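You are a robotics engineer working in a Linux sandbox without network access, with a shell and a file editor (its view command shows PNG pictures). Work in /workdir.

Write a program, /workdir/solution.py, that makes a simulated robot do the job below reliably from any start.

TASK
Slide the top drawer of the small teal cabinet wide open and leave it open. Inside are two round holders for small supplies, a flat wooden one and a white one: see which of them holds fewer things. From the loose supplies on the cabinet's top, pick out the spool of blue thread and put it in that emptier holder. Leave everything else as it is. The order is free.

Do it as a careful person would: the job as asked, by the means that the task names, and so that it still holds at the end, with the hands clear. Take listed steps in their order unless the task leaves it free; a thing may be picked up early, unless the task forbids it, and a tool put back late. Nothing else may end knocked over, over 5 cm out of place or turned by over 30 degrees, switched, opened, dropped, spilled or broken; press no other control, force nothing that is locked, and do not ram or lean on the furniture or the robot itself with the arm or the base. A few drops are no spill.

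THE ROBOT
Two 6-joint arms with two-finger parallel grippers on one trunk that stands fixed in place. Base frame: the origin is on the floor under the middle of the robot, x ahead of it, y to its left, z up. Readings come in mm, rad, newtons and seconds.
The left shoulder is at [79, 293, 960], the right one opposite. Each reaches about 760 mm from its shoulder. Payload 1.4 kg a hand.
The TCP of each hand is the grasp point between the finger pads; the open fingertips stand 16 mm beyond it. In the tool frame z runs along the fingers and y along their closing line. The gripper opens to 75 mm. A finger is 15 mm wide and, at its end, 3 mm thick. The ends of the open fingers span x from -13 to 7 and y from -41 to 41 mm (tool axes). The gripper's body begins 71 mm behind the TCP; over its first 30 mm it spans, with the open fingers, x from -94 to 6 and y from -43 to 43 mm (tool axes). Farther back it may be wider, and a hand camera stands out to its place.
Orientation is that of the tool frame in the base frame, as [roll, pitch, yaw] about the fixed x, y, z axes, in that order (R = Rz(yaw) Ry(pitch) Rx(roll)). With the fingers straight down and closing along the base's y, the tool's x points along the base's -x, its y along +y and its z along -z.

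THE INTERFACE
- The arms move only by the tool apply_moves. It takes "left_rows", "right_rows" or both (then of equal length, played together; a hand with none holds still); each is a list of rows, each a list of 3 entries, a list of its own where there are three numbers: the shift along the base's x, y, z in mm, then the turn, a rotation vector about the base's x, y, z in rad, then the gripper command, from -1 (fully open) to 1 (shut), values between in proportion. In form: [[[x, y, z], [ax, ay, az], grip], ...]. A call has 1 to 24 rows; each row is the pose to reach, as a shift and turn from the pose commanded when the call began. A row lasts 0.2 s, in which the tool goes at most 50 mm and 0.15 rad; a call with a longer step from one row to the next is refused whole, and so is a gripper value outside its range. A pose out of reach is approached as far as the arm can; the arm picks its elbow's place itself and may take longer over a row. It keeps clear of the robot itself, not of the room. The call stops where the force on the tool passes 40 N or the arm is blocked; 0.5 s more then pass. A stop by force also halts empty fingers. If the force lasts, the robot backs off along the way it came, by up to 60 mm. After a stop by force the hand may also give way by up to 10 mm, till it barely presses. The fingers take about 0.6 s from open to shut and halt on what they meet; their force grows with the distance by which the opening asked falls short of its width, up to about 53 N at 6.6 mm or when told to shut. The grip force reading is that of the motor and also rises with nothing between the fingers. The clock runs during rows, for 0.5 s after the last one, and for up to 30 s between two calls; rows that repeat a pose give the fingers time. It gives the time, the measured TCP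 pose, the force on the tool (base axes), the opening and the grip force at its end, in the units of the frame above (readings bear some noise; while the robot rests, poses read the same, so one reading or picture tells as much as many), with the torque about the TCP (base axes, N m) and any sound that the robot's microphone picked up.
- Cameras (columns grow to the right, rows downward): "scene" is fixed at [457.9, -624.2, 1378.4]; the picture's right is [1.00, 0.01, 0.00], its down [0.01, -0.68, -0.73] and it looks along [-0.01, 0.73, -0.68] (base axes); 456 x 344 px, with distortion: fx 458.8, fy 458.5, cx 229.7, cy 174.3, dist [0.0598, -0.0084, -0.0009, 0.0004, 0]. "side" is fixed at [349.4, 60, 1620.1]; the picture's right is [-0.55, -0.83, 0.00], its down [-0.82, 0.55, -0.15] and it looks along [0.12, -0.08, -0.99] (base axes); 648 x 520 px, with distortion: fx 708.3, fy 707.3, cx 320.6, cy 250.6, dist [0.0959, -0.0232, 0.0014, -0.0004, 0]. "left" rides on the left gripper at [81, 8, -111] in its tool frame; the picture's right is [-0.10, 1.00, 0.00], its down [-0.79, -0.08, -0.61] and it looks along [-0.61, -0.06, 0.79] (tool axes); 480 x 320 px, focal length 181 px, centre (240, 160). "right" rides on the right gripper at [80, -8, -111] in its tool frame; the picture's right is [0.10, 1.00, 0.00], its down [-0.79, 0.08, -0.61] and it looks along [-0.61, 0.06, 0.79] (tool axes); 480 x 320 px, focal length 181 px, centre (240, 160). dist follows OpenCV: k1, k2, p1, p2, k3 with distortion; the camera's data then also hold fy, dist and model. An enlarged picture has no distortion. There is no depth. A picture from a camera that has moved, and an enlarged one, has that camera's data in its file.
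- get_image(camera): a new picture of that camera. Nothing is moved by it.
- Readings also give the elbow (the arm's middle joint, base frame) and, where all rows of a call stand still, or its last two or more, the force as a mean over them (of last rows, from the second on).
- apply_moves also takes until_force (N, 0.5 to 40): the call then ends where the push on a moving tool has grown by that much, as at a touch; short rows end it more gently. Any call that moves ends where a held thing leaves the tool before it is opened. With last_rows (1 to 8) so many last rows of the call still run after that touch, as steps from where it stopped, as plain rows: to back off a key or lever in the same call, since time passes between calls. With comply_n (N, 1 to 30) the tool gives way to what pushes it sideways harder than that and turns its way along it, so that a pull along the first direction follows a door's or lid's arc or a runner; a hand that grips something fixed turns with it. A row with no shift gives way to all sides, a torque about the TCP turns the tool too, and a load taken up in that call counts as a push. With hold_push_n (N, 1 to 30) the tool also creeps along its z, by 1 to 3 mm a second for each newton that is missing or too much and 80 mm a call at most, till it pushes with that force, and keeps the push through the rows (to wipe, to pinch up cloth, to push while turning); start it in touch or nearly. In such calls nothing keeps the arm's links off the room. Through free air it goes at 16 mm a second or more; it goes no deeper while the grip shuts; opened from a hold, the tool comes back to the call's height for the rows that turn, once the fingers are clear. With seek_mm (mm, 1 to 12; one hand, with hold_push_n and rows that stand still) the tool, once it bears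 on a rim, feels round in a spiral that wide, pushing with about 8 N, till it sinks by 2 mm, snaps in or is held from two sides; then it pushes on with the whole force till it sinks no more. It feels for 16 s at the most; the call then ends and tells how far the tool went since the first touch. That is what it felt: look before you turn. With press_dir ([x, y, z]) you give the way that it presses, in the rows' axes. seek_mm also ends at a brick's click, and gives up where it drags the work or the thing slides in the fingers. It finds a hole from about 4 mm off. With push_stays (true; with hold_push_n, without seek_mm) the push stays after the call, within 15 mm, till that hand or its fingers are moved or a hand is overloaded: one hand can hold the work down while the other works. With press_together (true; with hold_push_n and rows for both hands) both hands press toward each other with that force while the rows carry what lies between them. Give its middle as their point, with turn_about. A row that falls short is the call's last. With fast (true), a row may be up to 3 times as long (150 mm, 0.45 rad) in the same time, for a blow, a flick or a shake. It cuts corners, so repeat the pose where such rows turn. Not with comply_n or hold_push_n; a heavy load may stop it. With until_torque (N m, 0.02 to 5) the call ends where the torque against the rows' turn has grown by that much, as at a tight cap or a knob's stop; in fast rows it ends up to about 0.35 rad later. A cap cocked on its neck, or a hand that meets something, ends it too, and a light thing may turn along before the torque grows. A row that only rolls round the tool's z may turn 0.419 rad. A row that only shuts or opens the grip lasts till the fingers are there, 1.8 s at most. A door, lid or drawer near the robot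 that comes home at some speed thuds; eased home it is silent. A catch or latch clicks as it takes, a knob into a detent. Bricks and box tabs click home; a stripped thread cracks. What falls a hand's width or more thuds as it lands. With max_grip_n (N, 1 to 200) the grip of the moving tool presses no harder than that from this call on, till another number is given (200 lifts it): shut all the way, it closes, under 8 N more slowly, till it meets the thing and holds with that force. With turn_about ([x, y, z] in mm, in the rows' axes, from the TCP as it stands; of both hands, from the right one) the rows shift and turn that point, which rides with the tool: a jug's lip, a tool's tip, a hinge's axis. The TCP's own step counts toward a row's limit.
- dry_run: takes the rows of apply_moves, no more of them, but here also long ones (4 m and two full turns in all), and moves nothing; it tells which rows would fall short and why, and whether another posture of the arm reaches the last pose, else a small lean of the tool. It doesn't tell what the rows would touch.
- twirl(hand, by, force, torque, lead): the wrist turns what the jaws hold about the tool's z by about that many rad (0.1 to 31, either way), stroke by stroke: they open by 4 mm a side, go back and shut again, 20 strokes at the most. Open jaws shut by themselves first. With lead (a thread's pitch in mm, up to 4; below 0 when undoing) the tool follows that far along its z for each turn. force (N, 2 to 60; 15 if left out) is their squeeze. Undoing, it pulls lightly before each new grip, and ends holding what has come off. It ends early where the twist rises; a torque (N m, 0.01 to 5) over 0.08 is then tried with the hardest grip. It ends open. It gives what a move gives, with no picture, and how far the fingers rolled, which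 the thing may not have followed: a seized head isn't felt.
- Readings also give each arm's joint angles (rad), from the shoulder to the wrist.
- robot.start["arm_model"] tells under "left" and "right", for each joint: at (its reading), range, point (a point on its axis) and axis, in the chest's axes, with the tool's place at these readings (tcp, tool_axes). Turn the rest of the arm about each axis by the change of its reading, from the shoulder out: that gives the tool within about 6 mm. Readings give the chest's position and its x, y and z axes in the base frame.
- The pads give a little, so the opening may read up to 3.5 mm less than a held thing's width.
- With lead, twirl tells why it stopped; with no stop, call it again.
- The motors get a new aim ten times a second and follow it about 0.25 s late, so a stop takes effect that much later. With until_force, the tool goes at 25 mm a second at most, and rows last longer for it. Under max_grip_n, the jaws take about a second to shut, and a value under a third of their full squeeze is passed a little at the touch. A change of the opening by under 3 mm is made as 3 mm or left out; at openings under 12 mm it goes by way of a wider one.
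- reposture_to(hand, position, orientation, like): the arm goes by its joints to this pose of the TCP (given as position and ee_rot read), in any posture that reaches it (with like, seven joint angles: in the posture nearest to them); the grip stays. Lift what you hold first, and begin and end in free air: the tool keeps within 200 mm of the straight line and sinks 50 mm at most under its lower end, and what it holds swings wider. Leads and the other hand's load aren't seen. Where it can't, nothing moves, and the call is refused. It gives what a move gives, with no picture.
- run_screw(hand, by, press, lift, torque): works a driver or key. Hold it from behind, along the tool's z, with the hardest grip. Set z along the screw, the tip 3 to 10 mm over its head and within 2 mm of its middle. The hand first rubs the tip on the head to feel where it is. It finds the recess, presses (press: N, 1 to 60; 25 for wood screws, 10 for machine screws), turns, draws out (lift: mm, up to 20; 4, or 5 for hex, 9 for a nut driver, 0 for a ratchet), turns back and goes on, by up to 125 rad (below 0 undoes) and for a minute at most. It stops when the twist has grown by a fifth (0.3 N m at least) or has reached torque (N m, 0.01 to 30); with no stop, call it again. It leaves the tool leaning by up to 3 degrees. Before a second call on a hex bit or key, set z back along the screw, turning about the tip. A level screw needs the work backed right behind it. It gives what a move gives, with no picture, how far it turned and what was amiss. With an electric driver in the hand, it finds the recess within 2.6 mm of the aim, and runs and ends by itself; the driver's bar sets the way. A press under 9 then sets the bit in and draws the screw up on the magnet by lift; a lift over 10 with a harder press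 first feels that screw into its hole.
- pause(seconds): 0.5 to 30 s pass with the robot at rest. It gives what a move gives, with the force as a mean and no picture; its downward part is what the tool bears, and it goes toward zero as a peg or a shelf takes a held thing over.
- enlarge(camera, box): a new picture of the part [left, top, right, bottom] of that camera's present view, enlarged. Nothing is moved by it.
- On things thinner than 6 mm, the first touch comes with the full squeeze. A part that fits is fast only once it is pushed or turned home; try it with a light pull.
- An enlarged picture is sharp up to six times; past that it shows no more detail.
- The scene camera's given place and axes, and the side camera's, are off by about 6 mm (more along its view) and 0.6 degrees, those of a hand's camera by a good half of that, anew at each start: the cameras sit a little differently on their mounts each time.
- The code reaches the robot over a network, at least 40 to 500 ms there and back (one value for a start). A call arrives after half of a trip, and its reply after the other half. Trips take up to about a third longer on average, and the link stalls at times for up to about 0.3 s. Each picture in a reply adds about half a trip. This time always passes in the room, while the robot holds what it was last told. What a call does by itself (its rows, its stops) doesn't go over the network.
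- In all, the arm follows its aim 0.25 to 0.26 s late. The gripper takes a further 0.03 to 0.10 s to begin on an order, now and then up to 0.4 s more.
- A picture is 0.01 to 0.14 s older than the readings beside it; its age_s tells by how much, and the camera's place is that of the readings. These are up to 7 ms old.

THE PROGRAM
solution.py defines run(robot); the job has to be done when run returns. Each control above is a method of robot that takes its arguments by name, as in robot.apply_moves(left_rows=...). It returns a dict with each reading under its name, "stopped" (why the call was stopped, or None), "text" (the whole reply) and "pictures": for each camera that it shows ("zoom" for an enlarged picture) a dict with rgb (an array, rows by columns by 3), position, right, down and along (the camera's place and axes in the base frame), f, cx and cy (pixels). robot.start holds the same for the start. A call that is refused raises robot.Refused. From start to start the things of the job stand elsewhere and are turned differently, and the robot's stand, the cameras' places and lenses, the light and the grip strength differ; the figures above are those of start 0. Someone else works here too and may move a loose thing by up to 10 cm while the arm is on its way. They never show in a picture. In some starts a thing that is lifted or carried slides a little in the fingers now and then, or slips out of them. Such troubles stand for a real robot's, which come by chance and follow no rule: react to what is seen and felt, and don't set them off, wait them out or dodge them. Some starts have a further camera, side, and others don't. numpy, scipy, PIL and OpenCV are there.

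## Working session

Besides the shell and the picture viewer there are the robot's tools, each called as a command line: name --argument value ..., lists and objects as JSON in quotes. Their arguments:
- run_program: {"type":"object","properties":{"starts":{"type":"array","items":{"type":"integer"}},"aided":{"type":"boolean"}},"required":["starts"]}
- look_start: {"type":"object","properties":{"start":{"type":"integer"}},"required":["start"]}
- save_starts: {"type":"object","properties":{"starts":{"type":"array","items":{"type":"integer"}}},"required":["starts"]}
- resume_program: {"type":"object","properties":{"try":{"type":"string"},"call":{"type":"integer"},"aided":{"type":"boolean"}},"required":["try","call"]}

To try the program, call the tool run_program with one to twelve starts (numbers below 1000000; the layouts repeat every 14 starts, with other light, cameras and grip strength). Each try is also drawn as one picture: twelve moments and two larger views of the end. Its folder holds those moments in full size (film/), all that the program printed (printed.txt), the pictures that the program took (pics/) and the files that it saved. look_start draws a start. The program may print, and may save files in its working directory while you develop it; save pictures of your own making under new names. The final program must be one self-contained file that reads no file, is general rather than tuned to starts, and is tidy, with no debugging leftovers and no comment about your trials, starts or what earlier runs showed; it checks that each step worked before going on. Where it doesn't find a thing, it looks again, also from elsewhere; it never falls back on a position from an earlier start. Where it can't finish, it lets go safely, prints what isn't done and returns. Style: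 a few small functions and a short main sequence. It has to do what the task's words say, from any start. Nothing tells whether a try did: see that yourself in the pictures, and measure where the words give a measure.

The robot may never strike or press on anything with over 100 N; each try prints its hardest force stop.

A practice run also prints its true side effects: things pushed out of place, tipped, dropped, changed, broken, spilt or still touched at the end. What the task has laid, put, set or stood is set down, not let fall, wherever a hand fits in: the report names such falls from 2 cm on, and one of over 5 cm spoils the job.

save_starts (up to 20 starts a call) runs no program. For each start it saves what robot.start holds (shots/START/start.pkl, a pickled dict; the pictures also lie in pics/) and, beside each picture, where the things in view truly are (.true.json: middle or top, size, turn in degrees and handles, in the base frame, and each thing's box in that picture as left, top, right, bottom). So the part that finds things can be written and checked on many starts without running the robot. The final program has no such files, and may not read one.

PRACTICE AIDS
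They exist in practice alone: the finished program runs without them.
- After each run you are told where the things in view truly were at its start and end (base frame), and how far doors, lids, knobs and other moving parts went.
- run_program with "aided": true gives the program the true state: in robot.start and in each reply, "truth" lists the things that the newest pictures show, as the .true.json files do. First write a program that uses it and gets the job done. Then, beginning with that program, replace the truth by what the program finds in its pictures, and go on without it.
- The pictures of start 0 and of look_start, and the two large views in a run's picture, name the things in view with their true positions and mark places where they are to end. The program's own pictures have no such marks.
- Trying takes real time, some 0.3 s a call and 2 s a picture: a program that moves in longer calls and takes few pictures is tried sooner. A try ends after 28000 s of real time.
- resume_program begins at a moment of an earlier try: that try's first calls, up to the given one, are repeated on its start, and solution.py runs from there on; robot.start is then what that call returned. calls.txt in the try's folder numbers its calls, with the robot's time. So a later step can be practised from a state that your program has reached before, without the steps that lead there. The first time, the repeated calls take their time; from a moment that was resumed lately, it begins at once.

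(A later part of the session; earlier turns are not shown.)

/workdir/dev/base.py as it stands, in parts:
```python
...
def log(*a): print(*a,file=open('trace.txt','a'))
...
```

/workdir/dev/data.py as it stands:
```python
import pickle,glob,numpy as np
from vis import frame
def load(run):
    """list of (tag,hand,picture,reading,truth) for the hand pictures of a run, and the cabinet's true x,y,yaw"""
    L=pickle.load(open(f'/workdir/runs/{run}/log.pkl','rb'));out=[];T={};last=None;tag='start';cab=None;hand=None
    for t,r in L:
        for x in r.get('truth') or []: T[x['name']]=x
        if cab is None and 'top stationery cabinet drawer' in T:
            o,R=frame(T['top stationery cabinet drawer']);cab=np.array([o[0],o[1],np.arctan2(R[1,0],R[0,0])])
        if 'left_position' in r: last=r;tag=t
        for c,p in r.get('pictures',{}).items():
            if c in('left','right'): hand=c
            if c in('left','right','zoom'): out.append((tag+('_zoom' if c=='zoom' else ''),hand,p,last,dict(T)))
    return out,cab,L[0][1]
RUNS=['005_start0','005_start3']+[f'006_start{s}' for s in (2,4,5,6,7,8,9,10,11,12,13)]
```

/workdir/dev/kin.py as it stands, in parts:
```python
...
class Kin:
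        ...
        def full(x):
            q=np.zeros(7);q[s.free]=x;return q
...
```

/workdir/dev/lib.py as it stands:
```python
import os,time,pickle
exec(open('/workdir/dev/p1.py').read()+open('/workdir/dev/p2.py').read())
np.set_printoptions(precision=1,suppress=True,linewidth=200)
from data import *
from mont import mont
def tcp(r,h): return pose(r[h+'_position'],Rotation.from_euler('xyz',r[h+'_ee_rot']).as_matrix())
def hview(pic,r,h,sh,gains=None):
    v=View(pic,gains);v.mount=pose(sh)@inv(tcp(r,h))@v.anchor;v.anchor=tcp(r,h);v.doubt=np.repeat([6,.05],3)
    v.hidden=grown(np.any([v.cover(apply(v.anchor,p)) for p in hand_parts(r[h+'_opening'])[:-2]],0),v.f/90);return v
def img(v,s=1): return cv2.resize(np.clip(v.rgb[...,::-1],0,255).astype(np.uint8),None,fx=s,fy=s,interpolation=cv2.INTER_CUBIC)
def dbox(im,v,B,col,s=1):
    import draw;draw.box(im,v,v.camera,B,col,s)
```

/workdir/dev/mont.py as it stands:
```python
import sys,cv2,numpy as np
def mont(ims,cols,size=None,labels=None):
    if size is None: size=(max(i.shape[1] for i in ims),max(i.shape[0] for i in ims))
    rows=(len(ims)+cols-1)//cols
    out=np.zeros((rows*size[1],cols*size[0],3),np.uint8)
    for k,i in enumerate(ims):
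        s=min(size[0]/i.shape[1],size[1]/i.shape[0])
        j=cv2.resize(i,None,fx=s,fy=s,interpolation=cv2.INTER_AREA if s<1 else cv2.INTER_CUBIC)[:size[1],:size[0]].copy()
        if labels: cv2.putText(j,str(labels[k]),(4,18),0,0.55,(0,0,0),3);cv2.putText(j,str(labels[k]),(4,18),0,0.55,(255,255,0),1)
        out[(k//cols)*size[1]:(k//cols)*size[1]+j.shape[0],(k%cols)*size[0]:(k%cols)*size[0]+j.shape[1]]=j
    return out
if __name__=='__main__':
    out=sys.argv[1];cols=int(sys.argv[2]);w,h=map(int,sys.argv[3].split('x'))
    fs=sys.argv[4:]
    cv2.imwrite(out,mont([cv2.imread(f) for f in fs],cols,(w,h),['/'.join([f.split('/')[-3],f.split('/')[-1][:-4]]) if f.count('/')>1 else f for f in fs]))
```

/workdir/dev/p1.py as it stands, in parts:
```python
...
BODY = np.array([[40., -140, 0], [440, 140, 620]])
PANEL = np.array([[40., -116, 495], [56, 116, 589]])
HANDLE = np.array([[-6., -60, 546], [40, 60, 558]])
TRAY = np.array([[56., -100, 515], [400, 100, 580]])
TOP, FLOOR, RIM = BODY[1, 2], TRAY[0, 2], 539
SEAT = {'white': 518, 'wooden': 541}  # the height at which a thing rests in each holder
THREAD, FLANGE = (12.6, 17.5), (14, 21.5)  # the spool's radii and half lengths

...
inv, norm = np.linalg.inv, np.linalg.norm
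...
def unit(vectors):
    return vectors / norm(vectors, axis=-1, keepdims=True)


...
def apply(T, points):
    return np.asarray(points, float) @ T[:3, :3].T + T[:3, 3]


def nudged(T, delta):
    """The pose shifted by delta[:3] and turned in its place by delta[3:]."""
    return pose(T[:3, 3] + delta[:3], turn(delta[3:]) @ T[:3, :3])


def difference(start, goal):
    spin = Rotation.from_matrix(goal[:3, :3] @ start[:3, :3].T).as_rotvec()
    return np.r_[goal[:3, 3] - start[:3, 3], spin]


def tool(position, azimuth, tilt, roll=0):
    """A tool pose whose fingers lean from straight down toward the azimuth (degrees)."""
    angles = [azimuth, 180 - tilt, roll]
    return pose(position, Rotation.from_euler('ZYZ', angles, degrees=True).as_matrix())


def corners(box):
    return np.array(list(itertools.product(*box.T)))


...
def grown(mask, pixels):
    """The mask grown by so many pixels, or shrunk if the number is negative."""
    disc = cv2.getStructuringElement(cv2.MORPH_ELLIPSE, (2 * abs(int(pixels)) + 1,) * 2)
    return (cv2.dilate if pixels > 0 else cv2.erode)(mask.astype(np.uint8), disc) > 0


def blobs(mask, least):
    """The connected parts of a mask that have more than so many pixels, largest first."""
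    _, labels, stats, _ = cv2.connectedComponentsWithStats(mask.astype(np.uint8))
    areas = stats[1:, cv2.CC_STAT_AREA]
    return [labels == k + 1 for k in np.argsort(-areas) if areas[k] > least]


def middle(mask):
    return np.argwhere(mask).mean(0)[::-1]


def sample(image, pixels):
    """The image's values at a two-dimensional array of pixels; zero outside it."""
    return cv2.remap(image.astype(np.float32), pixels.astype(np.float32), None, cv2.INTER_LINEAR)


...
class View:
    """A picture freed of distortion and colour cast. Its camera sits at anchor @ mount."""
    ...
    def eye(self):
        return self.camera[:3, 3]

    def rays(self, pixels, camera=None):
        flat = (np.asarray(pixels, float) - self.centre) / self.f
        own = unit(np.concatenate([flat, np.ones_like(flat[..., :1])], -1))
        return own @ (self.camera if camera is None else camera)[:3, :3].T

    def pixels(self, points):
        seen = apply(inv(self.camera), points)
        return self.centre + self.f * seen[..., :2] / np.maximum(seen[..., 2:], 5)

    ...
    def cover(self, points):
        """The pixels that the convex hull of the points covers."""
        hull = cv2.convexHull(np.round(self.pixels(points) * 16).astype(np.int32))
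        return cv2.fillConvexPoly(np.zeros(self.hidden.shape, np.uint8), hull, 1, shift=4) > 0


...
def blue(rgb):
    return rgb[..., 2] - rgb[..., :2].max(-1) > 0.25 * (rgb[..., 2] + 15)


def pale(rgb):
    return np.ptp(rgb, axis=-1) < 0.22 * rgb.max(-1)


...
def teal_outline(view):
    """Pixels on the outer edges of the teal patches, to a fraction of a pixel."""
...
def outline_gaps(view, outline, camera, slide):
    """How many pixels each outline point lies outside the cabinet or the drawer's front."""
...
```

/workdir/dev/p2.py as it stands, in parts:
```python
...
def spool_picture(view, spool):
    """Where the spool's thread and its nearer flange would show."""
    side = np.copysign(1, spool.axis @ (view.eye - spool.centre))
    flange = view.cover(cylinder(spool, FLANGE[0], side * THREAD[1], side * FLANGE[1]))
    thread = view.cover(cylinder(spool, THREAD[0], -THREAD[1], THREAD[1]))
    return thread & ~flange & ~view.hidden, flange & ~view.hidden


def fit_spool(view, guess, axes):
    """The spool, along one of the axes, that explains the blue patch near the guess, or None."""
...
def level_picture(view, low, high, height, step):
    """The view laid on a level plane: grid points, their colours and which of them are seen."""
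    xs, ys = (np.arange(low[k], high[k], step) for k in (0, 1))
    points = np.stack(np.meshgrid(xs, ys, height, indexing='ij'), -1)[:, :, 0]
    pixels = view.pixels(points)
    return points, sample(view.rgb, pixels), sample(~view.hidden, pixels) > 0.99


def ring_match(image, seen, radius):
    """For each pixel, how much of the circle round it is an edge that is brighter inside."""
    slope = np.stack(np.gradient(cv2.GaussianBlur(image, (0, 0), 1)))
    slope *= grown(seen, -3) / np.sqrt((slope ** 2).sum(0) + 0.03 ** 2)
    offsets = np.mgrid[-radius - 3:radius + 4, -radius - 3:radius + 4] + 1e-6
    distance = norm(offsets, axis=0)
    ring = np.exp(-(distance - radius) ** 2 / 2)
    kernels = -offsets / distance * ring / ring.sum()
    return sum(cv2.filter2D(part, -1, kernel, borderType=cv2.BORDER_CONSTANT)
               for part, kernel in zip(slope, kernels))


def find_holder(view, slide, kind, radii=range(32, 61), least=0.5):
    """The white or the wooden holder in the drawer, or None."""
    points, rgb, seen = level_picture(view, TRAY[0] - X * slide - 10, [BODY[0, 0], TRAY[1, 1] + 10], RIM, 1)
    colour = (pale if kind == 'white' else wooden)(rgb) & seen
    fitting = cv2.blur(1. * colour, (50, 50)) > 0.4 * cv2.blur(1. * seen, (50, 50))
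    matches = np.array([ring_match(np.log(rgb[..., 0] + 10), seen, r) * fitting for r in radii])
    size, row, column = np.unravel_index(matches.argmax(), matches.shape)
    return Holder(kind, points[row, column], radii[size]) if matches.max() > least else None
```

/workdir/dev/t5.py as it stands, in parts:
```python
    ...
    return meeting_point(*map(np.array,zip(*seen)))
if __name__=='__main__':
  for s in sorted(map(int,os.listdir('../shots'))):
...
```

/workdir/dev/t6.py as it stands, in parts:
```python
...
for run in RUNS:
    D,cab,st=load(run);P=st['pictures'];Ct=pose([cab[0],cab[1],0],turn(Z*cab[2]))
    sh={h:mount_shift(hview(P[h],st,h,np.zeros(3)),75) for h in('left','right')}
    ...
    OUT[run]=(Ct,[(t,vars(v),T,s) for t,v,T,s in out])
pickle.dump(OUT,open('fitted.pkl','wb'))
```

```bash
cd /workdir/dev && cat > t7.py <<'E'
from lib import *
import lib
from scipy.sparse import lil_matrix
def views(OUT):
    for run,(Ct,L) in OUT.items():
        for t,d,T,s in L:
            v=View.__new__(View);v.__dict__.update(d);yield run,Ct,t,v,T,s
OUT=pickle.load(open('fitted.pkl','rb'))
if __name__=='__main__':
  items=[]
  B0,P0=BODY.copy(),PANEL.copy()
  for run,Ct,t,v,T,s in views(OUT):
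    if t in('look0','look1','pre','up','over','spool'):
        o=teal_outline(v);g=outline_gaps(v,o,v.camera,s);items.append([v,o[abs(g)<2.5],s])
  def setdims(y):
    BODY[:]=B0+[[0,-y[0],y[1]],[y[2],y[0],0]];PANEL[:]=P0+[[0,-y[3],y[4]],[y[5],y[3],y[6]]]
  N=7;n=[len(i[1])+6 for i in items];J=lil_matrix((sum(n)+N,N+6*len(items)));J[:,:N]=1;k=0
  for i,m in enumerate(n): J[k:k+m,N+6*i:N+6*i+6]=1;k+=m
  def res(y):
    setdims(y);out=[]
    for (v,o,s),x in zip(items,y[N:].reshape(-1,6)):
        g=outline_gaps(v,o,nudged(v.anchor,x*np.repeat([8,.05],3))@v.mount,s)/.5;out+=[g/np.sqrt(1+g*g),x]
    return np.concatenate(out+[y[:N]/10])
  y0=np.zeros(N+6*len(items));f=least_squares(res,y0,jac_sparsity=J,max_nfev=25,x_scale='jac');print(f.x[:N],f.cost,(res(y0)**2).sum()/2)
  setdims(f.x);print(BODY,PANEL)
E
python3 t7.py
cat > t8.py <<'E'
from t7 import *
ims=[]
for run,Ct,t,v,T,s in views(OUT):
    if t=='spool_zoom':
        S=apply(inv(Ct),T['thread spool']['centre']);t0=time.time()
        sp=fit_spool(v,S+[3,3,0],[Z])
        if sp is None: print(run,'none');continue
        b=blobs(blue(v.rgb),40)[0];th,fl=spool_picture(v,sp);ray=unit(sp.centre-v.eye)
        lev=v.eye+ray*(641.5-v.eye[2])/ray[2]
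        print(run,'err',sp.centre-S,'level',lev-S,'range',norm(S-v.eye).round(),((sp.centre-S)@ray).round(1),'iou',((th&b).sum()/(th|b).sum()).round(2),round(time.time()-t0,2))
        im=img(v)
        for m,c in((th,(0,255,255)),(fl,(0,0,255))): im[m&~grown(m,-1)]=c
        ims.append(im)
cv2.imwrite('../viz/a.png',mont(ims[:12],4,(480,320)))
E
python3 t8.py
```

```text
[-0.6  -1.54 -2.06 -1.82 -0.82 -3.31  5.3 ] 386.9312821710033 534.8537625552781
[[  40.   -139.4    -1.54]
 [ 437.94  139.4   620.  ]] [[  40.   -114.18  494.18]
 [  52.69  114.18  594.3 ]]
006_start2 err [-9.54  4.81  8.19] level [-2.75  0.39  0.5 ] range 298.0 -13.3 iou 0.88 0.02
006_start2 err [10.76 -8.26 -5.56] level [ 0.71 -1.48  0.5 ] range 207.0 14.6 iou 0.9 0.02
006_start4 err [ 14.3   -5.78 -11.27] level [ 3.12 -0.65  0.5 ] range 310.0 18.9 iou 0.91 0.02
006_start4 err [10.78 -4.86 -2.79] level [ 5.08 -2.02  0.5 ] range 208.0 11.8 iou 0.91 0.02
006_start5 err [ 12.47   9.85 -12.49] level [1.23 1.91 0.5 ] range 306.0 20.1 iou 0.91 0.02
006_start5 err [ 9.66  8.33 -3.48] level [3.14 3.5  0.5 ] range 204.0 13.0 iou 0.91 0.02
006_start6 err [ 13.95  10.83 -14.65] level [-1.44  4.21  0.5 ] range 304.0 22.5 iou 0.91 0.02
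006_start6 err [10.77  5.28 -3.36] level [3.38 1.91 0.5 ] range 206.0 12.3 iou 0.91 0.02
006_start7 err [-4.81 -1.72  5.08] level [-0.69  1.1   0.5 ] range 306.0 -7.1 iou 0.9 0.02
006_start7 err [12.45 11.86 -6.61] level [-0.06  2.99  0.5 ] range 207.0 18.2 iou 0.91 0.02
006_start8 err [ 7.89  5.5  -8.24] level [-0.28  0.9   0.5 ] range 312.0 12.6 iou 0.91 0.02
006_start8 err [ 9.51  5.79 -3.96] level [1.76 1.39 0.5 ] range 214.0 11.7 iou 0.91 0.02
006_start9 err [ 13.76  -9.61 -13.58] level [ 0.73 -1.88  0.5 ] range 312.0 21.5 iou 0.91 0.02
006_start9 err [10.56 -7.88 -3.85] level [ 2.85 -3.    0.5 ] range 212.0 13.5 iou 0.91 0.02
006_start10 err [ 15.09  -8.3  -13.34] level [ 2.28 -1.52  0.5 ] range 311.0 21.7 iou 0.91 0.02
006_start10 err [-3.64 -0.45  2.45] level [-0.75 -1.28  0.5 ] range 172.0 -4.2 iou 0.97 0.02
006_start11 err [ 15.57  -9.4  -12.48] level [ 2.34 -4.5   0.5 ] range 308.0 21.6 iou 0.91 0.02
006_start11 err [ 11.67 -10.03  -2.77] level [ 5.39 -7.64  0.5 ] range 207.0 14.2 iou 0.91 0.02
006_start12 err [10.68  8.61 -7.59] level [2.69 4.72 0.5 ] range 312.0 15.0 iou 0.91 0.02
006_start12 err [8.98 9.87 1.85] level [11.52 11.09  0.5 ] range 212.0 10.4 iou 0.91 0.02
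006_start13 err [ 15.68  -8.59 -17.97] level [-3.48 -2.07  0.5 ] range 314.0 25.1 iou 0.9 0.02
006_start13 err [ 15.97 -15.04  -7.64] level [-2.07 -3.36  0.5 ] range 264.0 22.9 iou 0.9 0.02
```

View /workdir/viz/a.png

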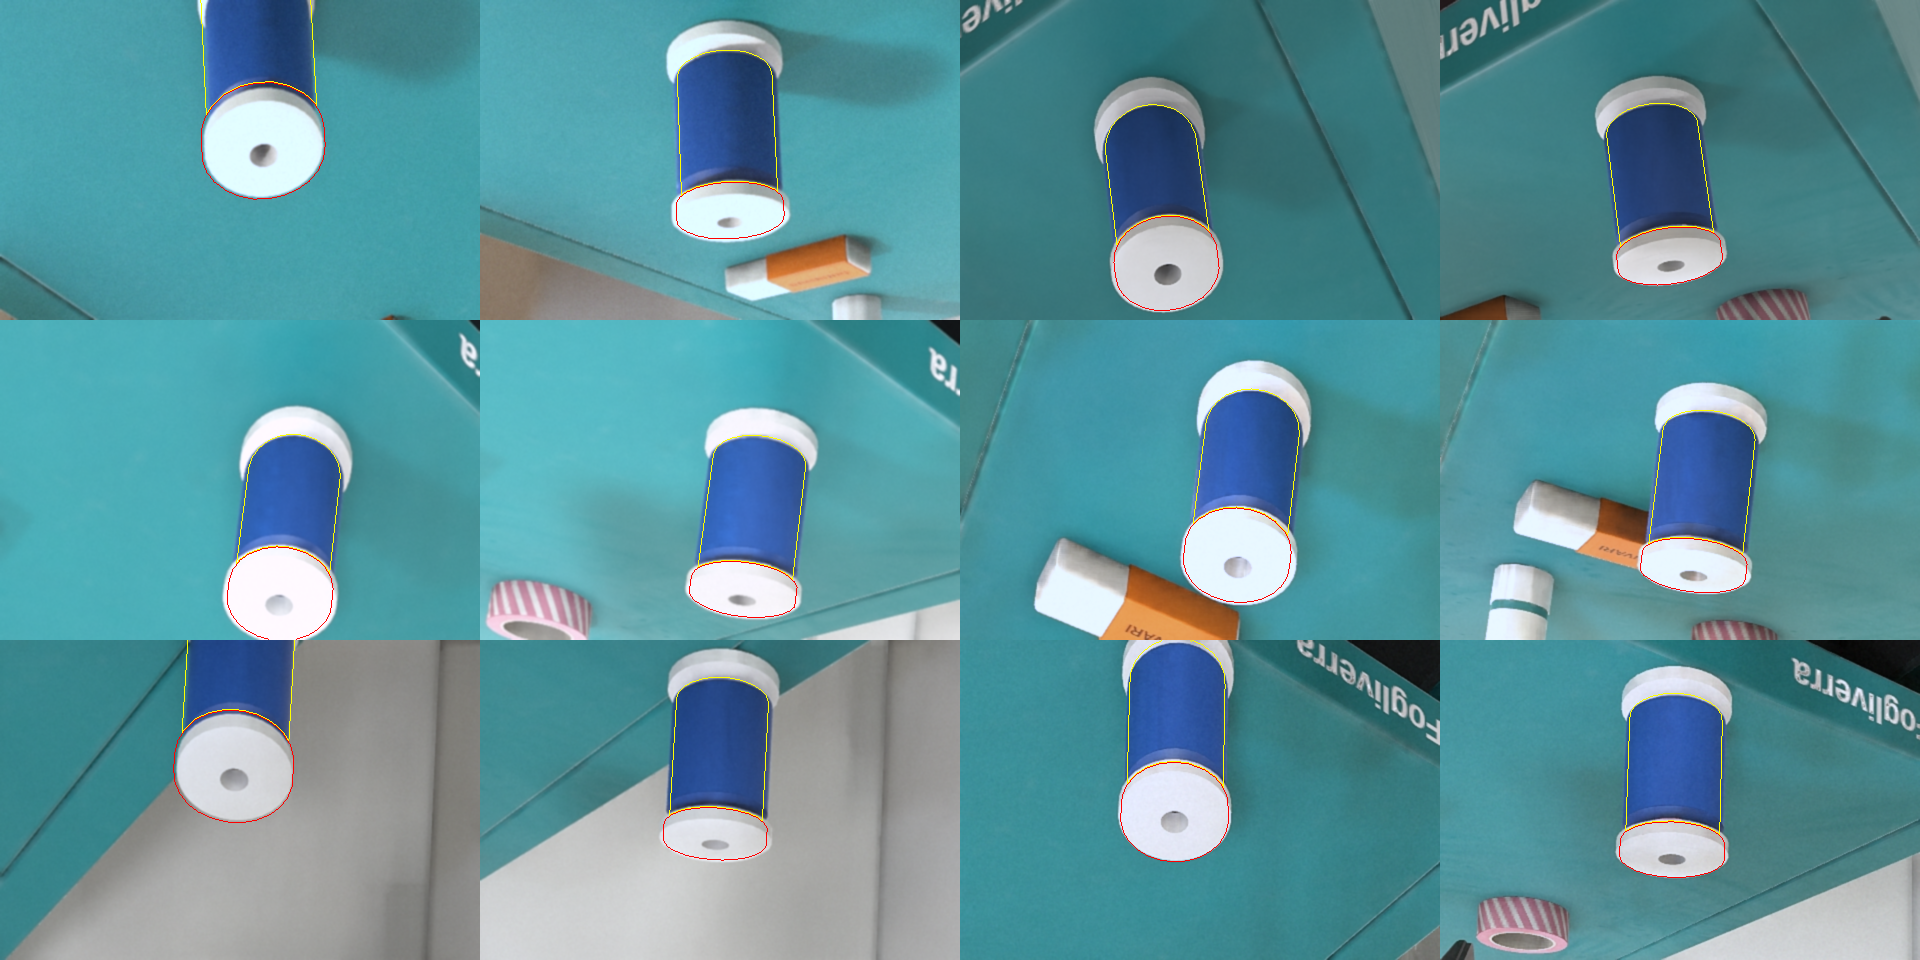

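```bash
cd /workdir/dev && cat > t9.py <<'E'
from t7 import *
import lib
L=[(v,apply(inv(Ct),T['thread spool']['centre'])) for run,Ct,t,v,T,s in views(OUT) if t=='spool_zoom' and run not in('006_start10','006_start13')]
L=[(v,S) for v,S in L if not blobs(blue(v.rgb),40)[0][:2].any()]
for r in(12.2,12.6,13):
  for h in(15.5,16,16.5):
    lib.THREAD=(r,h);e=[];io=[]
    for v,S in L:
        sp=fit_spool(v,S,[Z]);b=blobs(blue(v.rgb),40)[0];th,fl=spool_picture(v,sp);e.append((sp.centre-S)@unit(sp.centre-v.eye));io.append((th&b).sum()/(th|b).sum())
    print(r,h,np.mean(e).round(1),np.std(e).round(1),np.mean(io).round(3))
ims=[]
for run,Ct,t,v,T,s in views(OUT):
    if t in('up','over','up_zoom','over_zoom') and s>100:
        im=img(v);msg=''
        for kind,name in(('white','button dish'),('wooden','lid')):
            h=find_holder(v,s,kind);k=[n for n in T if name in n and 'embossing' not in n and 'goal' not in n]
            if h:
                a=np.linspace(0,6.3,40);px=v.pixels(h.centre+h.radius*np.c_[np.cos(a),np.sin(a),0*a]);cv2.polylines(im,[px.round().astype(np.int32)],True,(255,0,255) if kind=='white' else (0,255,0),1)
                msg+=f' {kind} r{h.radius} {(h.centre-apply(inv(Ct),T[k[0]]["centre"]))[:2] if k else ""}'
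        print(run,t,msg);ims.append(im)
cv2.imwrite('../viz/a.png',mont(ims[:30],6,(330,220)))
E
sed -i 's/^PANEL = .*/PANEL = np.array([[40., -114, 494], [53, 114, 594]])/; s/^TRAY = np.array(\[\[56\./TRAY = np.array([[53./' p1.py; python3 t9.py
```

```text
12.2 15.5 -5.9 3.0 0.984
12.2 16 -1.8 2.6 0.966
12.2 16.5 2.2 2.5 0.941
12.6 15.5 -0.3 2.3 0.977
12.6 16 3.8 2.3 0.982
12.6 16.5 7.9 2.6 0.959
13 15.5 5.3 2.5 0.961
13 16 9.4 3.0 0.982
13 16.5 13.6 3.8 0.975
005_start0 up  white r51 [ 1.4 -1. ] wooden r41 [ 0.4 -3. ]
005_start0 up_zoom  white r50 [ 0.4 -1. ] wooden r40 [ 1.4 -2. ]
005_start0 over  white r51 [-1.6 -1. ] wooden r40 [-0.6  1. ]
005_start0 over_zoom  white r50 [-1.6  0. ] wooden r40 [-0.6  0. ]
005_start3 up  white r50 [-2.  1.] wooden r40 [ 0. -1.]
005_start3 up_zoom  white r50 [-1.  0.] wooden r40 [ 0. -1.]
005_start3 over  white r50 [-1.  0.]
005_start3 over_zoom  white r35 [-2.  2.]
006_start2 up  white r50 [-3.06  1.36] wooden r40 [ 1.22 -1.15]
006_start2 up_zoom  white r49 [-4.06  1.36] wooden r39 [ 1.22 -1.15]
006_start2 over  white r51 [-4.06  1.36]
006_start2 over_zoom  white r50 [-4.06  1.36]
006_start4 up  white r49 [0.8 4. ] wooden r39 [1.8 0. ]
006_start4 up_zoom  white r49 [0.8 4. ] wooden r39 [1.8 1. ]
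006_start4 over  white r50 [1.8 2. ] wooden r38 [ 3.8 -2. ]
006_start4 over_zoom  white r49 [-0.2  4. ] wooden r39 [-0.2  1. ]
006_start5 up  white r49 [2.1 0. ] wooden r41 [ 1.1 -2. ]
006_start5 up_zoom  white r49 [2.1 0. ] wooden r40 [ 1.1 -2. ]
006_start5 over  wooden r40 [-0.9 -1. ]
006_start5 over_zoom  wooden r40 [-0.9 -2. ]
006_start6 up  white r50 [0. 2.] wooden r40 [ 1. -1.]
006_start6 up_zoom  white r49 [1. 1.] wooden r39 [ 2. -2.]
006_start6 over  white r50 [2. 2.] wooden r39 [ 3. -1.]
006_start6 over_zoom  white r49 [3. 1.] wooden r39 [ 3. -1.]
006_start7 up  white r51 [ 2.86 -5.15] wooden r42 [ 3.02 -4.15]
006_start7 up_zoom  white r49 [ 1.86 -4.15] wooden r41 [ 3.02 -4.15]
006_start7 over  white r51 [-3.14  0.85] wooden r40 [-0.98  2.85]
006_start7 over_zoom  white r50 [-3.14  0.85] wooden r40 [-1.98  2.85]
006_start8 up  white r49 [2.7 0. ] wooden r40 [ 0.7 -1. ]
006_start8 up_zoom  white r49 [1.7 0. ] wooden r40 [ 0.7 -1. ]
006_start8 over  wooden r40 [-1.3  0. ]
006_start8 over_zoom  wooden r40 [-2.3  0. ]
006_start9 up  white r50 [1.3 2. ] wooden r40 [2.3 0. ]
006_start9 up_zoom  white r49 [1.3 2. ] wooden r39 [2.3 0. ]
006_start9 over  white r49 [0.3 1. ]
006_start9 over_zoom  white r49 [-0.7  1. ]
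006_start10 up  white r50 [0. 4.] wooden r40 [2. 1.]
006_start10 up_zoom  white r49 [1. 4.] wooden r39 [2. 1.]
006_start10 over  white r50 [-1.  0.]
006_start10 over_zoom  white r49 [-1.  0.]
006_start11 up 
006_start11 up_zoom 
006_start11 over 
006_start11 over_zoom 
006_start12 up  white r50 [0. 3.] wooden r40 [2. 0.]
006_start12 up_zoom  white r49 [1. 3.] wooden r39 [2. 1.]
006_start12 over  white r50 [-2.  1.]
006_start12 over_zoom  white r50 [-2.  1.]
006_start13 up  white r50 [0.8 4. ] wooden r40 [1.8 0. ]
006_start13 up_zoom  white r50 [0.8 3. ] wooden r39 [1.8 1. ]
006_start13 over  white r49 [1.8 1. ]
006_start13 over_zoom  white r49 [-0.2  1. ]
```

View /workdir/viz/a.png

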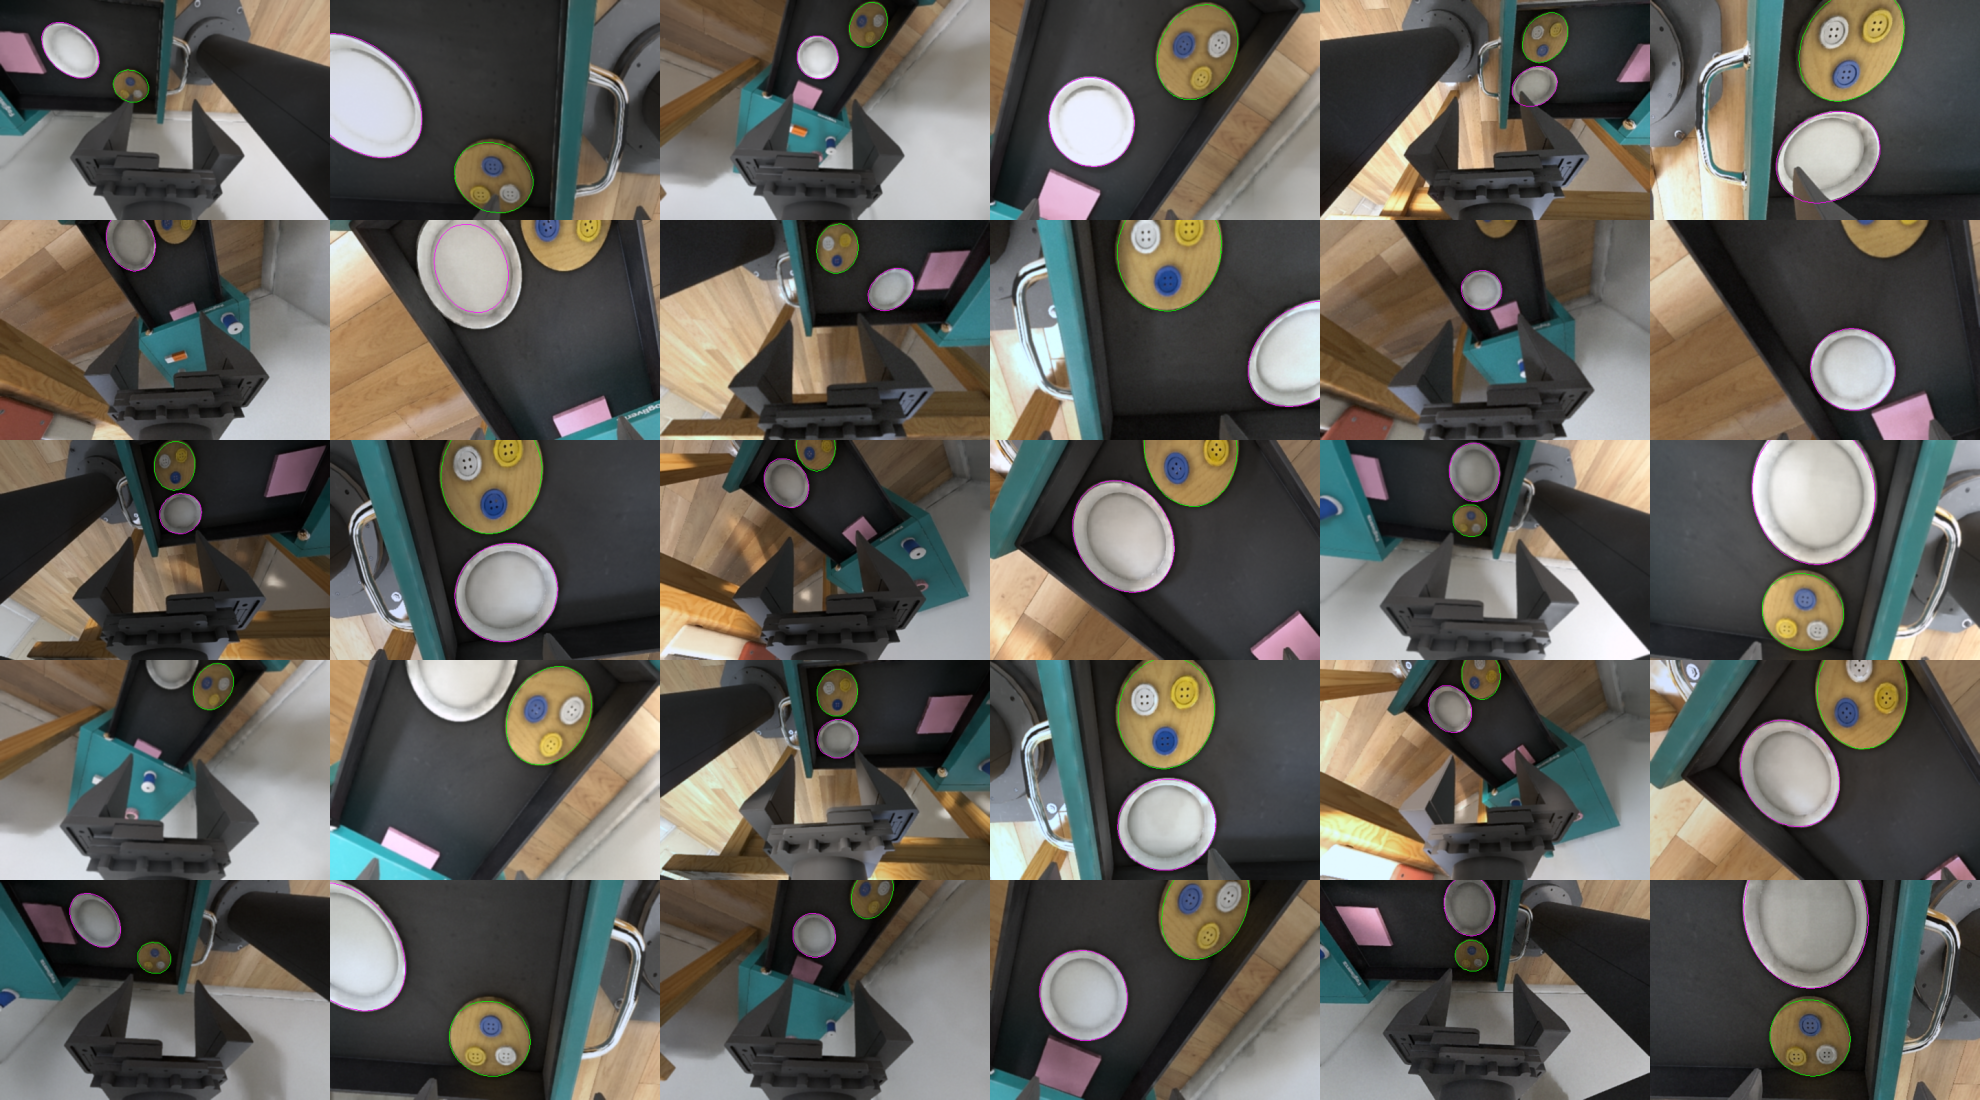

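```bash
cd /workdir/dev && sed -i 's/^THREAD, FLANGE = (12.6, 17.5)/THREAD, FLANGE = (12.5, 15.6)/' p1.py && sed -i 's/+ 0.03 \*\* 2)/+ 0.07 ** 2)/; s/radii=range(32, 61)/radii=range(34, 61)/' p2.py && cat >> p2.py <<'E'


def count_things(view, holder):
    """How many things lie in the holder, or None if it is not wholly in view.

    Things are what sharp edges cut off from the holder's wide smooth surfaces."""
    reach, step = holder.radius - 3, 0.5
    points, rgb, seen = level_picture(view, holder.centre - reach, holder.centre + reach, RIM, step)
    inside = norm(points - holder.centre, axis=-1) < reach
    if seen[inside].mean() < 0.95:
        return None
    slope = norm(np.gradient(np.log(cv2.GaussianBlur(rgb, (0, 0), 1) + 10), axis=(0, 1)), axis=0).max(-1)
    smooth = inside & ~grown(slope > max(0.025, 3 * np.median(slope[inside])), 1)
    surface = sum(blobs(smooth, 450 / step ** 2), ~inside) > 0
    things = blobs(grown(grown(~surface, -8), 8), 50 / step ** 2)
    return sum(max(1, round(thing.sum() * step ** 2 / 480)) for thing in things)
E
cat > t10.py <<'E'
from t7 import *
import lib
ims=[];keep={}
ob=lib.blobs
def spy(m,l):
    r=ob(m,l);keep['m']=m;return r
for run,Ct,t,v,T,s in views(OUT):
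    if t in('up_zoom','over_zoom') and s>100:
        for kind in('white','wooden'):
            h=find_holder(v,s,kind)
            if h:
                lib.blobs=spy;n=count_things(v,h);lib.blobs=ob
                if n is None: continue
                r=h.radius-3;_,rgb,_=level_picture(v,h.centre-r,h.centre+r,RIM,.5);im=np.clip(rgb[...,::-1],0,255).astype(np.uint8).copy();m=keep['m'];im[m&~grown(m,-1)]=(255,0,255)
                cv2.putText(im,f'{n} r{h.radius}',(5,20),0,.7,(0,0,255),2);ims.append(im)
                if kind=='wooden': wood=(v,h)
                if kind=='white' and 'wood' in globals() and len(ims)%4==0:
                    # paste the white button from the wooden disc into the dish
                    wv,wh=wood;P,wr,_=level_picture(wv,wh.centre-40,wh.centre+40,RIM,.5);b=ob(grown(grown(pale(wr)&(norm(P-wh.centre,axis=-1)<37),3),-4),600)
                    if b:
                        c=P[tuple(middle(b[0])[::-1].round().astype(int))];yy,xx=np.mgrid[:320,:480];rays=v.rays(np.dstack([xx,yy]));Q=v.eye+rays*((RIM-v.eye[2])/rays[...,2:])-(h.centre+[8,-10,0])
                        src=sample(wv.rgb,wv.pixels(Q+c));m=norm(Q,axis=-1)<10.5;v.rgb=v.rgb.copy();v.rgb[m]=src[m]*np.median(v.rgb[m],0)/np.median(src[m],0)
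                        lib.blobs=spy;n=count_things(v,h);lib.blobs=ob
                        _,rgb,_=level_picture(v,h.centre-r,h.centre+r,RIM,.5);im=np.clip(rgb[...,::-1],0,255).astype(np.uint8).copy();m=keep['m'];im[m&~grown(m,-1)]=(255,0,255)
                        cv2.putText(im,f'{n} pasted',(5,20),0,.7,(0,0,255),2);ims.append(im)
cv2.imwrite('../viz/a.png',mont(ims,8,(190,190)))
E
python3 t10.py
```

```text
(no output)
```

View /workdir/viz/a.png

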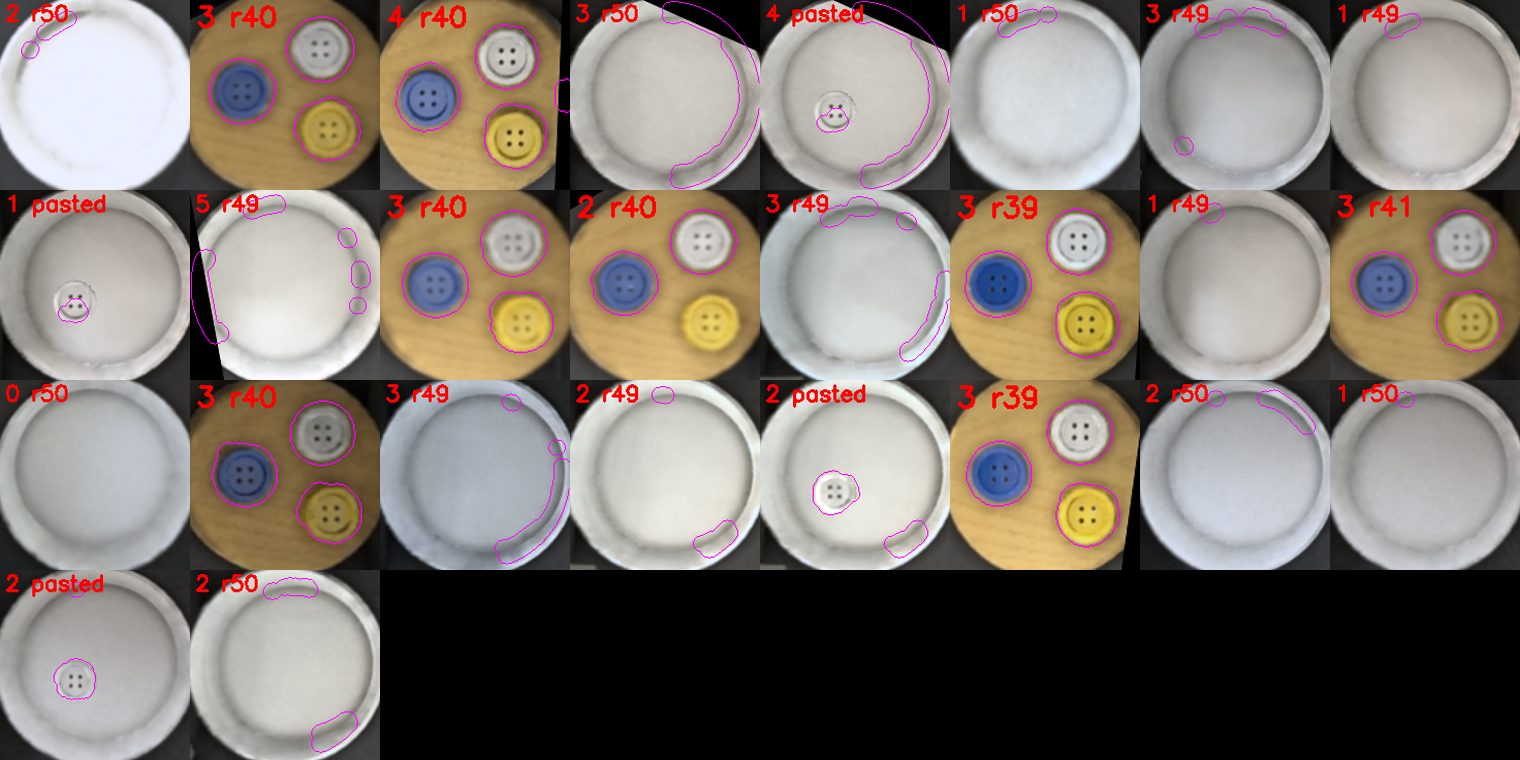

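```bash
cd /workdir/dev && python3 - <<'E'
s=open('p2.py').read()
s=s[:s.index("def count_things")]+'''def count_things(view, holder):
    """How many things, of another colour or small and round, lie in the holder; None if unseen."""
    low, high = holder.centre - holder.radius, holder.centre + holder.radius
    points, rgb, seen = level_picture(view, low, high, RIM, 0.5)
    inside = norm(points - holder.centre, axis=-1) < holder.radius - 4
    if seen[inside].mean() < 0.97:
        return None
    shade = np.log(rgb + 10)
    tint = shade - shade.mean(-1, keepdims=True)
    coloured = norm(tint - np.median(tint[inside], 0), axis=-1) > 0.2
    roundness = np.max([abs(ring_match(shade.mean(-1), seen, r, 0.01)) for r in range(12, 28)], 0)
    things = (coloured | grown(roundness > 0.55, 16)) & inside & seen
    return sum(max(1, round(thing.sum() / 1700)) for thing in blobs(grown(grown(things, -4), 4), 160))
'''
s=s.replace("def ring_match(image, seen, radius):","def ring_match(image, seen, radius, faint):").replace("0.07 ** 2","faint ** 2").replace("seen, r) * fitting","seen, r, 0.07) * fitting")
open('p2.py','w').write(s)
t=open('t10.py').read()
t=t.replace("h.radius-3","h.radius").replace("cv2.putText(im,f'{n} r{h.radius}'","sh=np.log(rgb+10).mean(-1);ro=max(abs(ring_match(sh,sh>2.4,q,.01))[norm(_P-h.centre,axis=-1)<r-4].max() for q in range(12,28));cv2.putText(im,f'{n} {ro:.2f}'").replace("r=h.radius;_,rgb","r=h.radius;_P,rgb")
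t=t.replace("cv2.putText(im,f'{n} pasted'","sh=np.log(rgb+10).mean(-1);ro=max(abs(ring_match(sh,sh>2.4,q,.01)).max() for q in range(12,28));cv2.putText(im,f'{n} pasted {ro:.2f}'").replace("len(ims)%4==0","len(ims)%3==0")
open('t10.py','w').write(t)
E
python3 t10.py
```

```text
(no output)
```

View /workdir/viz/a.png

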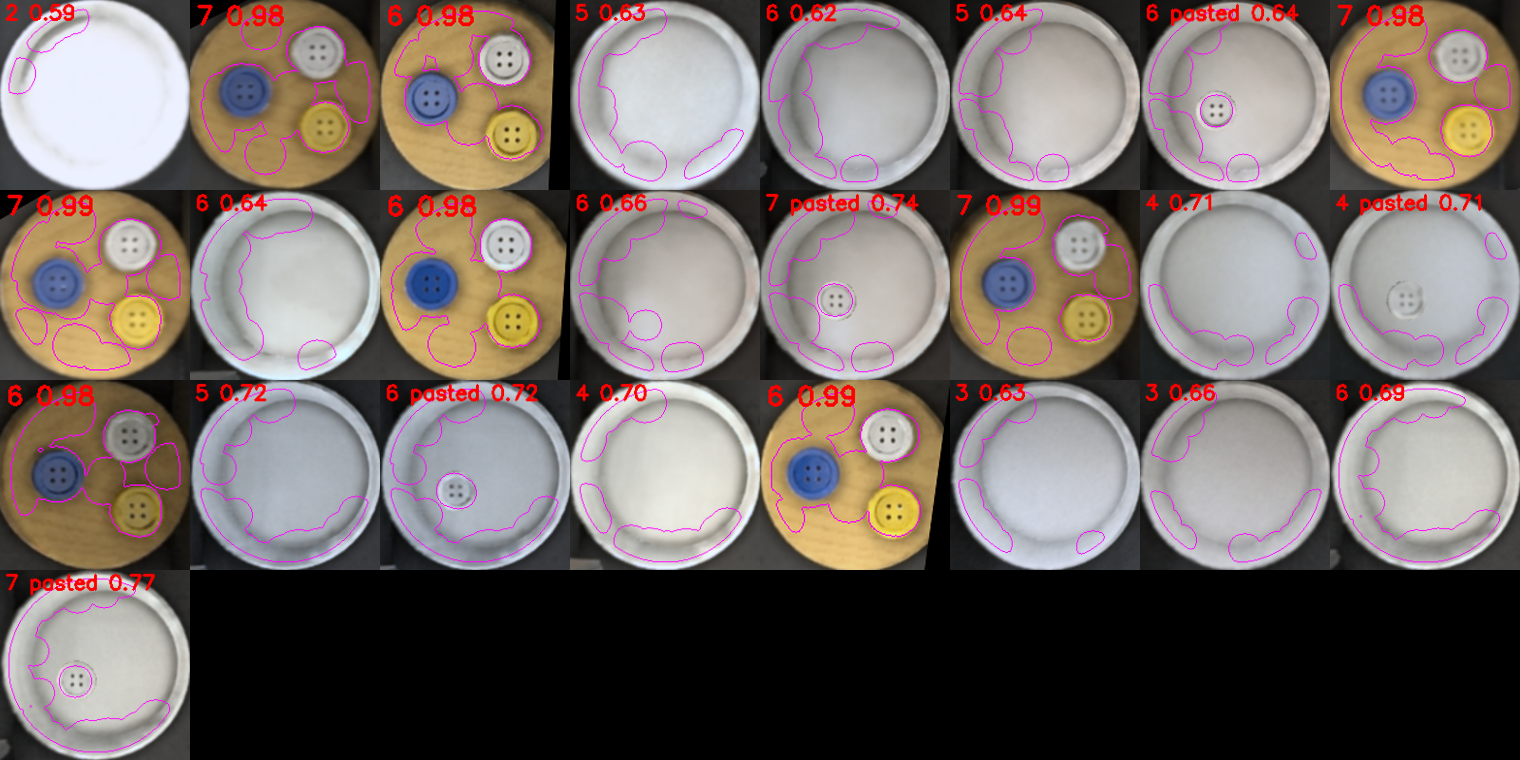

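```bash
cd /workdir/dev && python3 - <<'E'
s=open('p2.py').read()
s=s[:s.index("def count_things")]+'''def count_things(view, holder):
    """How many things lie in the holder, told by colour or fine detail; None if it is hidden."""
    low, high = holder.centre - holder.radius, holder.centre + holder.radius
    points, rgb, seen = level_picture(view, low, high, RIM, 0.5)
    distance = norm(points - holder.centre, axis=-1)
    inside = distance < holder.radius - 4
    if not seen[inside].all():
        return None
    shade = np.log(cv2.GaussianBlur(rgb, (0, 0), 1) + 10)
    tint = shade - shade.mean(-1, keepdims=True)
    coloured = norm(tint - np.median(tint[inside], 0), axis=-1) > 0.2
    detail = np.sqrt(abs(cv2.cornerMinEigenVal(shade.mean(-1), 15))) * (distance < 0.7 * holder.radius)
    things = grown(grown(coloured & inside | (detail > 0.014), -4), 4)
    return sum(max(1, round(thing.sum() / 1700)) for thing in blobs(things, 120))
'''
s=s.replace("def ring_match(image, seen, radius, faint):","def ring_match(image, seen, radius):").replace("faint ** 2","0.07 ** 2").replace("seen, r, 0.07) * fitting","seen, r) * fitting")
open('p2.py','w').write(s)
t=open('t10.py').read()
import re
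t=re.sub(r"sh=np.log\(rgb\+10\).mean\(-1\);ro=max\(.*?range\(12,28\)\);","sh=np.log(cv2.GaussianBlur(rgb,(0,0),1)+10).mean(-1);ro=100*np.sqrt(abs(cv2.cornerMinEigenVal(sh,15)))[norm(_P-h.centre,axis=-1)<.7*r].max();",t)
open('t10.py','w').write(t)
E
python3 t10.py
```

```text
(no output)
```

View /workdir/viz/a.png

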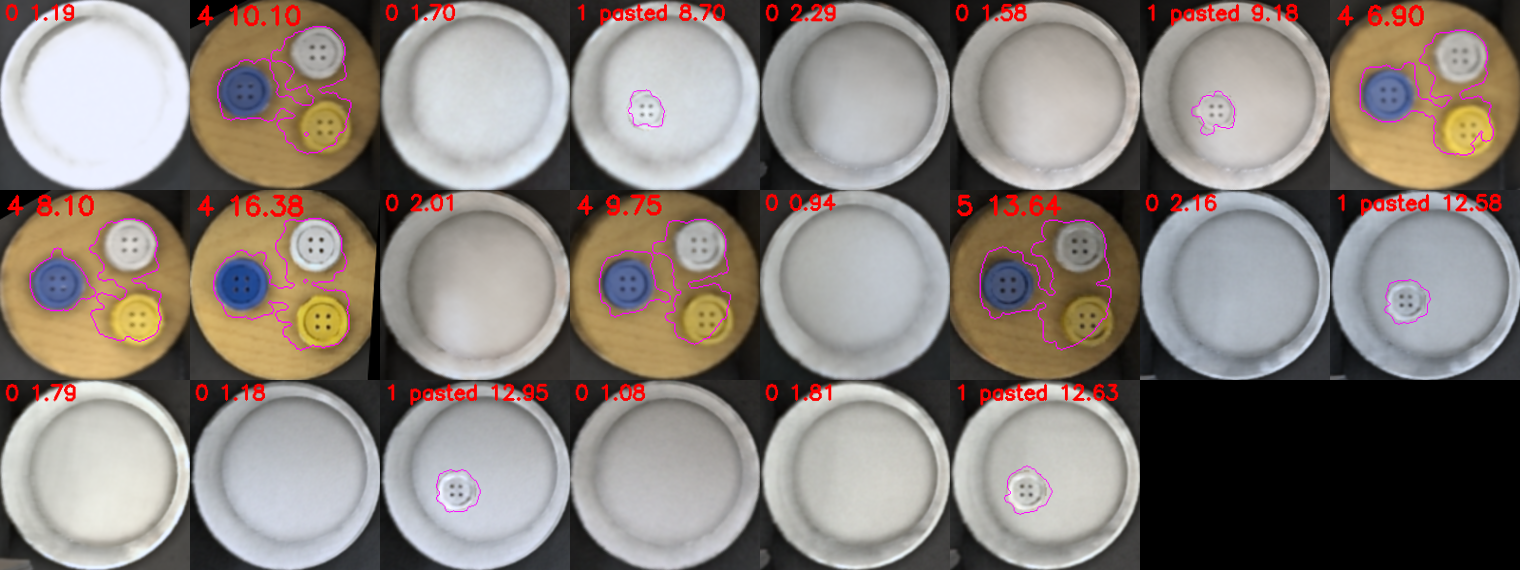

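```bash
cd /workdir/dev && sed -i 's/detail > 0.014/detail > 0.036/; s/axis=-1) > 0.2$/axis=-1) > 0.17/' p2.py && cat > t11.py <<'E'
from lib import *
D,cab,st=load('006_start9')
# drift between last reading and the picture's camera; zoom axes
for tag,h,p,r,T in D:
    v=View(p);print(tag,difference(inv(tcp(st,h))@View(st['pictures'][h]).anchor,inv(tcp(r,h))@v.anchor)*np.repeat([1,57.3],3),end=' | ')
ims=[]
v0=hview(st['pictures']['left'],st,'left',np.zeros(3))
for P in [([-110,40,850],0,15,45),([-110,40,840],0,28,45),([-90,40,840],0,25,65),([-110,30,830],0,25,90),([-100,-50,780],0,40,0),([-90,-50,800],0,35,0),([-110,15,790],0,0,90),([-10,15,780],0,10,90)]:
    v0.anchor=tool(*P);im=np.full((320,480,3),200,np.uint8);
    im[v0.cover(corners(BODY))]=(130,130,20);im[v0.cover(corners(np.array([[40,-140,620],[440,140,620]])))]=(170,170,20)
    im[v0.cover(corners(np.array([[-247,-100,515],[40,100,515]])))]=(60,60,60);im[v0.cover(corners(PANEL-300*X))]=(130,130,20)
    dbox(im,v0,np.array([[40,-140,620],[240,140,620.]]),(0,0,255));im[v0.hidden]=30;cv2.putText(im,str(P),(5,312),0,.6,(0,255,255),1);ims.append(im)
cv2.imwrite('../viz/a.png',mont(ims,4,(400,267)))
E
python3 t11.py; python3 t10.py >/dev/null; cp ../viz/a.png ../viz/b.png; python3 t11.py > /dev/null; python3 -c "
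import cv2,numpy as np
a=cv2.imread('../viz/a.png');b=cv2.imread('../viz/b.png');b=cv2.resize(b,(a.shape[1],b.shape[0]*a.shape[1]//b.shape[1]));cv2.imwrite('../viz/a.png',np.vstack([a,b]))"
```

```text
start [0. 0. 0. 0. 0. 0.] | start [0. 0. 0. 0. 0. 0.] | look0 [-0.37  0.21  0.08  0.05  0.07  0.1 ] | look1 [-0.48 -0.28  0.05  0.14  0.09  0.07] | pre [-0.47  0.21 -0.08  0.09  0.04  0.05] | in2 [-0.39  0.39 -0.03  0.15  0.08  0.14] | shut [-0.58 -0.15  0.18  0.13  0.08  0.05] | pull [-0.33 -0.29  0.21  0.19  0.05  0.08] | up [-0.29 -0.48  0.55  0.16  0.05  0.05] | up_zoom [-0.29 -0.48  0.55  0.16  0.05  0.05] | over [-0.29  0.63  1.03  0.07 -0.02 -0.01] | over_zoom [-0.16  0.69  1.13  0.04  0.01 -0.03] | over2 [ 0.13 -0.05  0.12  0.01  0.08  0.07] | spool [-0.89  0.02  0.29  0.03 -0.01  0.06] | spool_zoom [-0.89  0.02  0.29  0.03 -0.01  0.06] | spool [-0.81 -0.16  0.07  0.18 -0.01  0.18] | spool_zoom [-0.75 -0.39  0.14  0.18  0.01  0.2 ] | 
```

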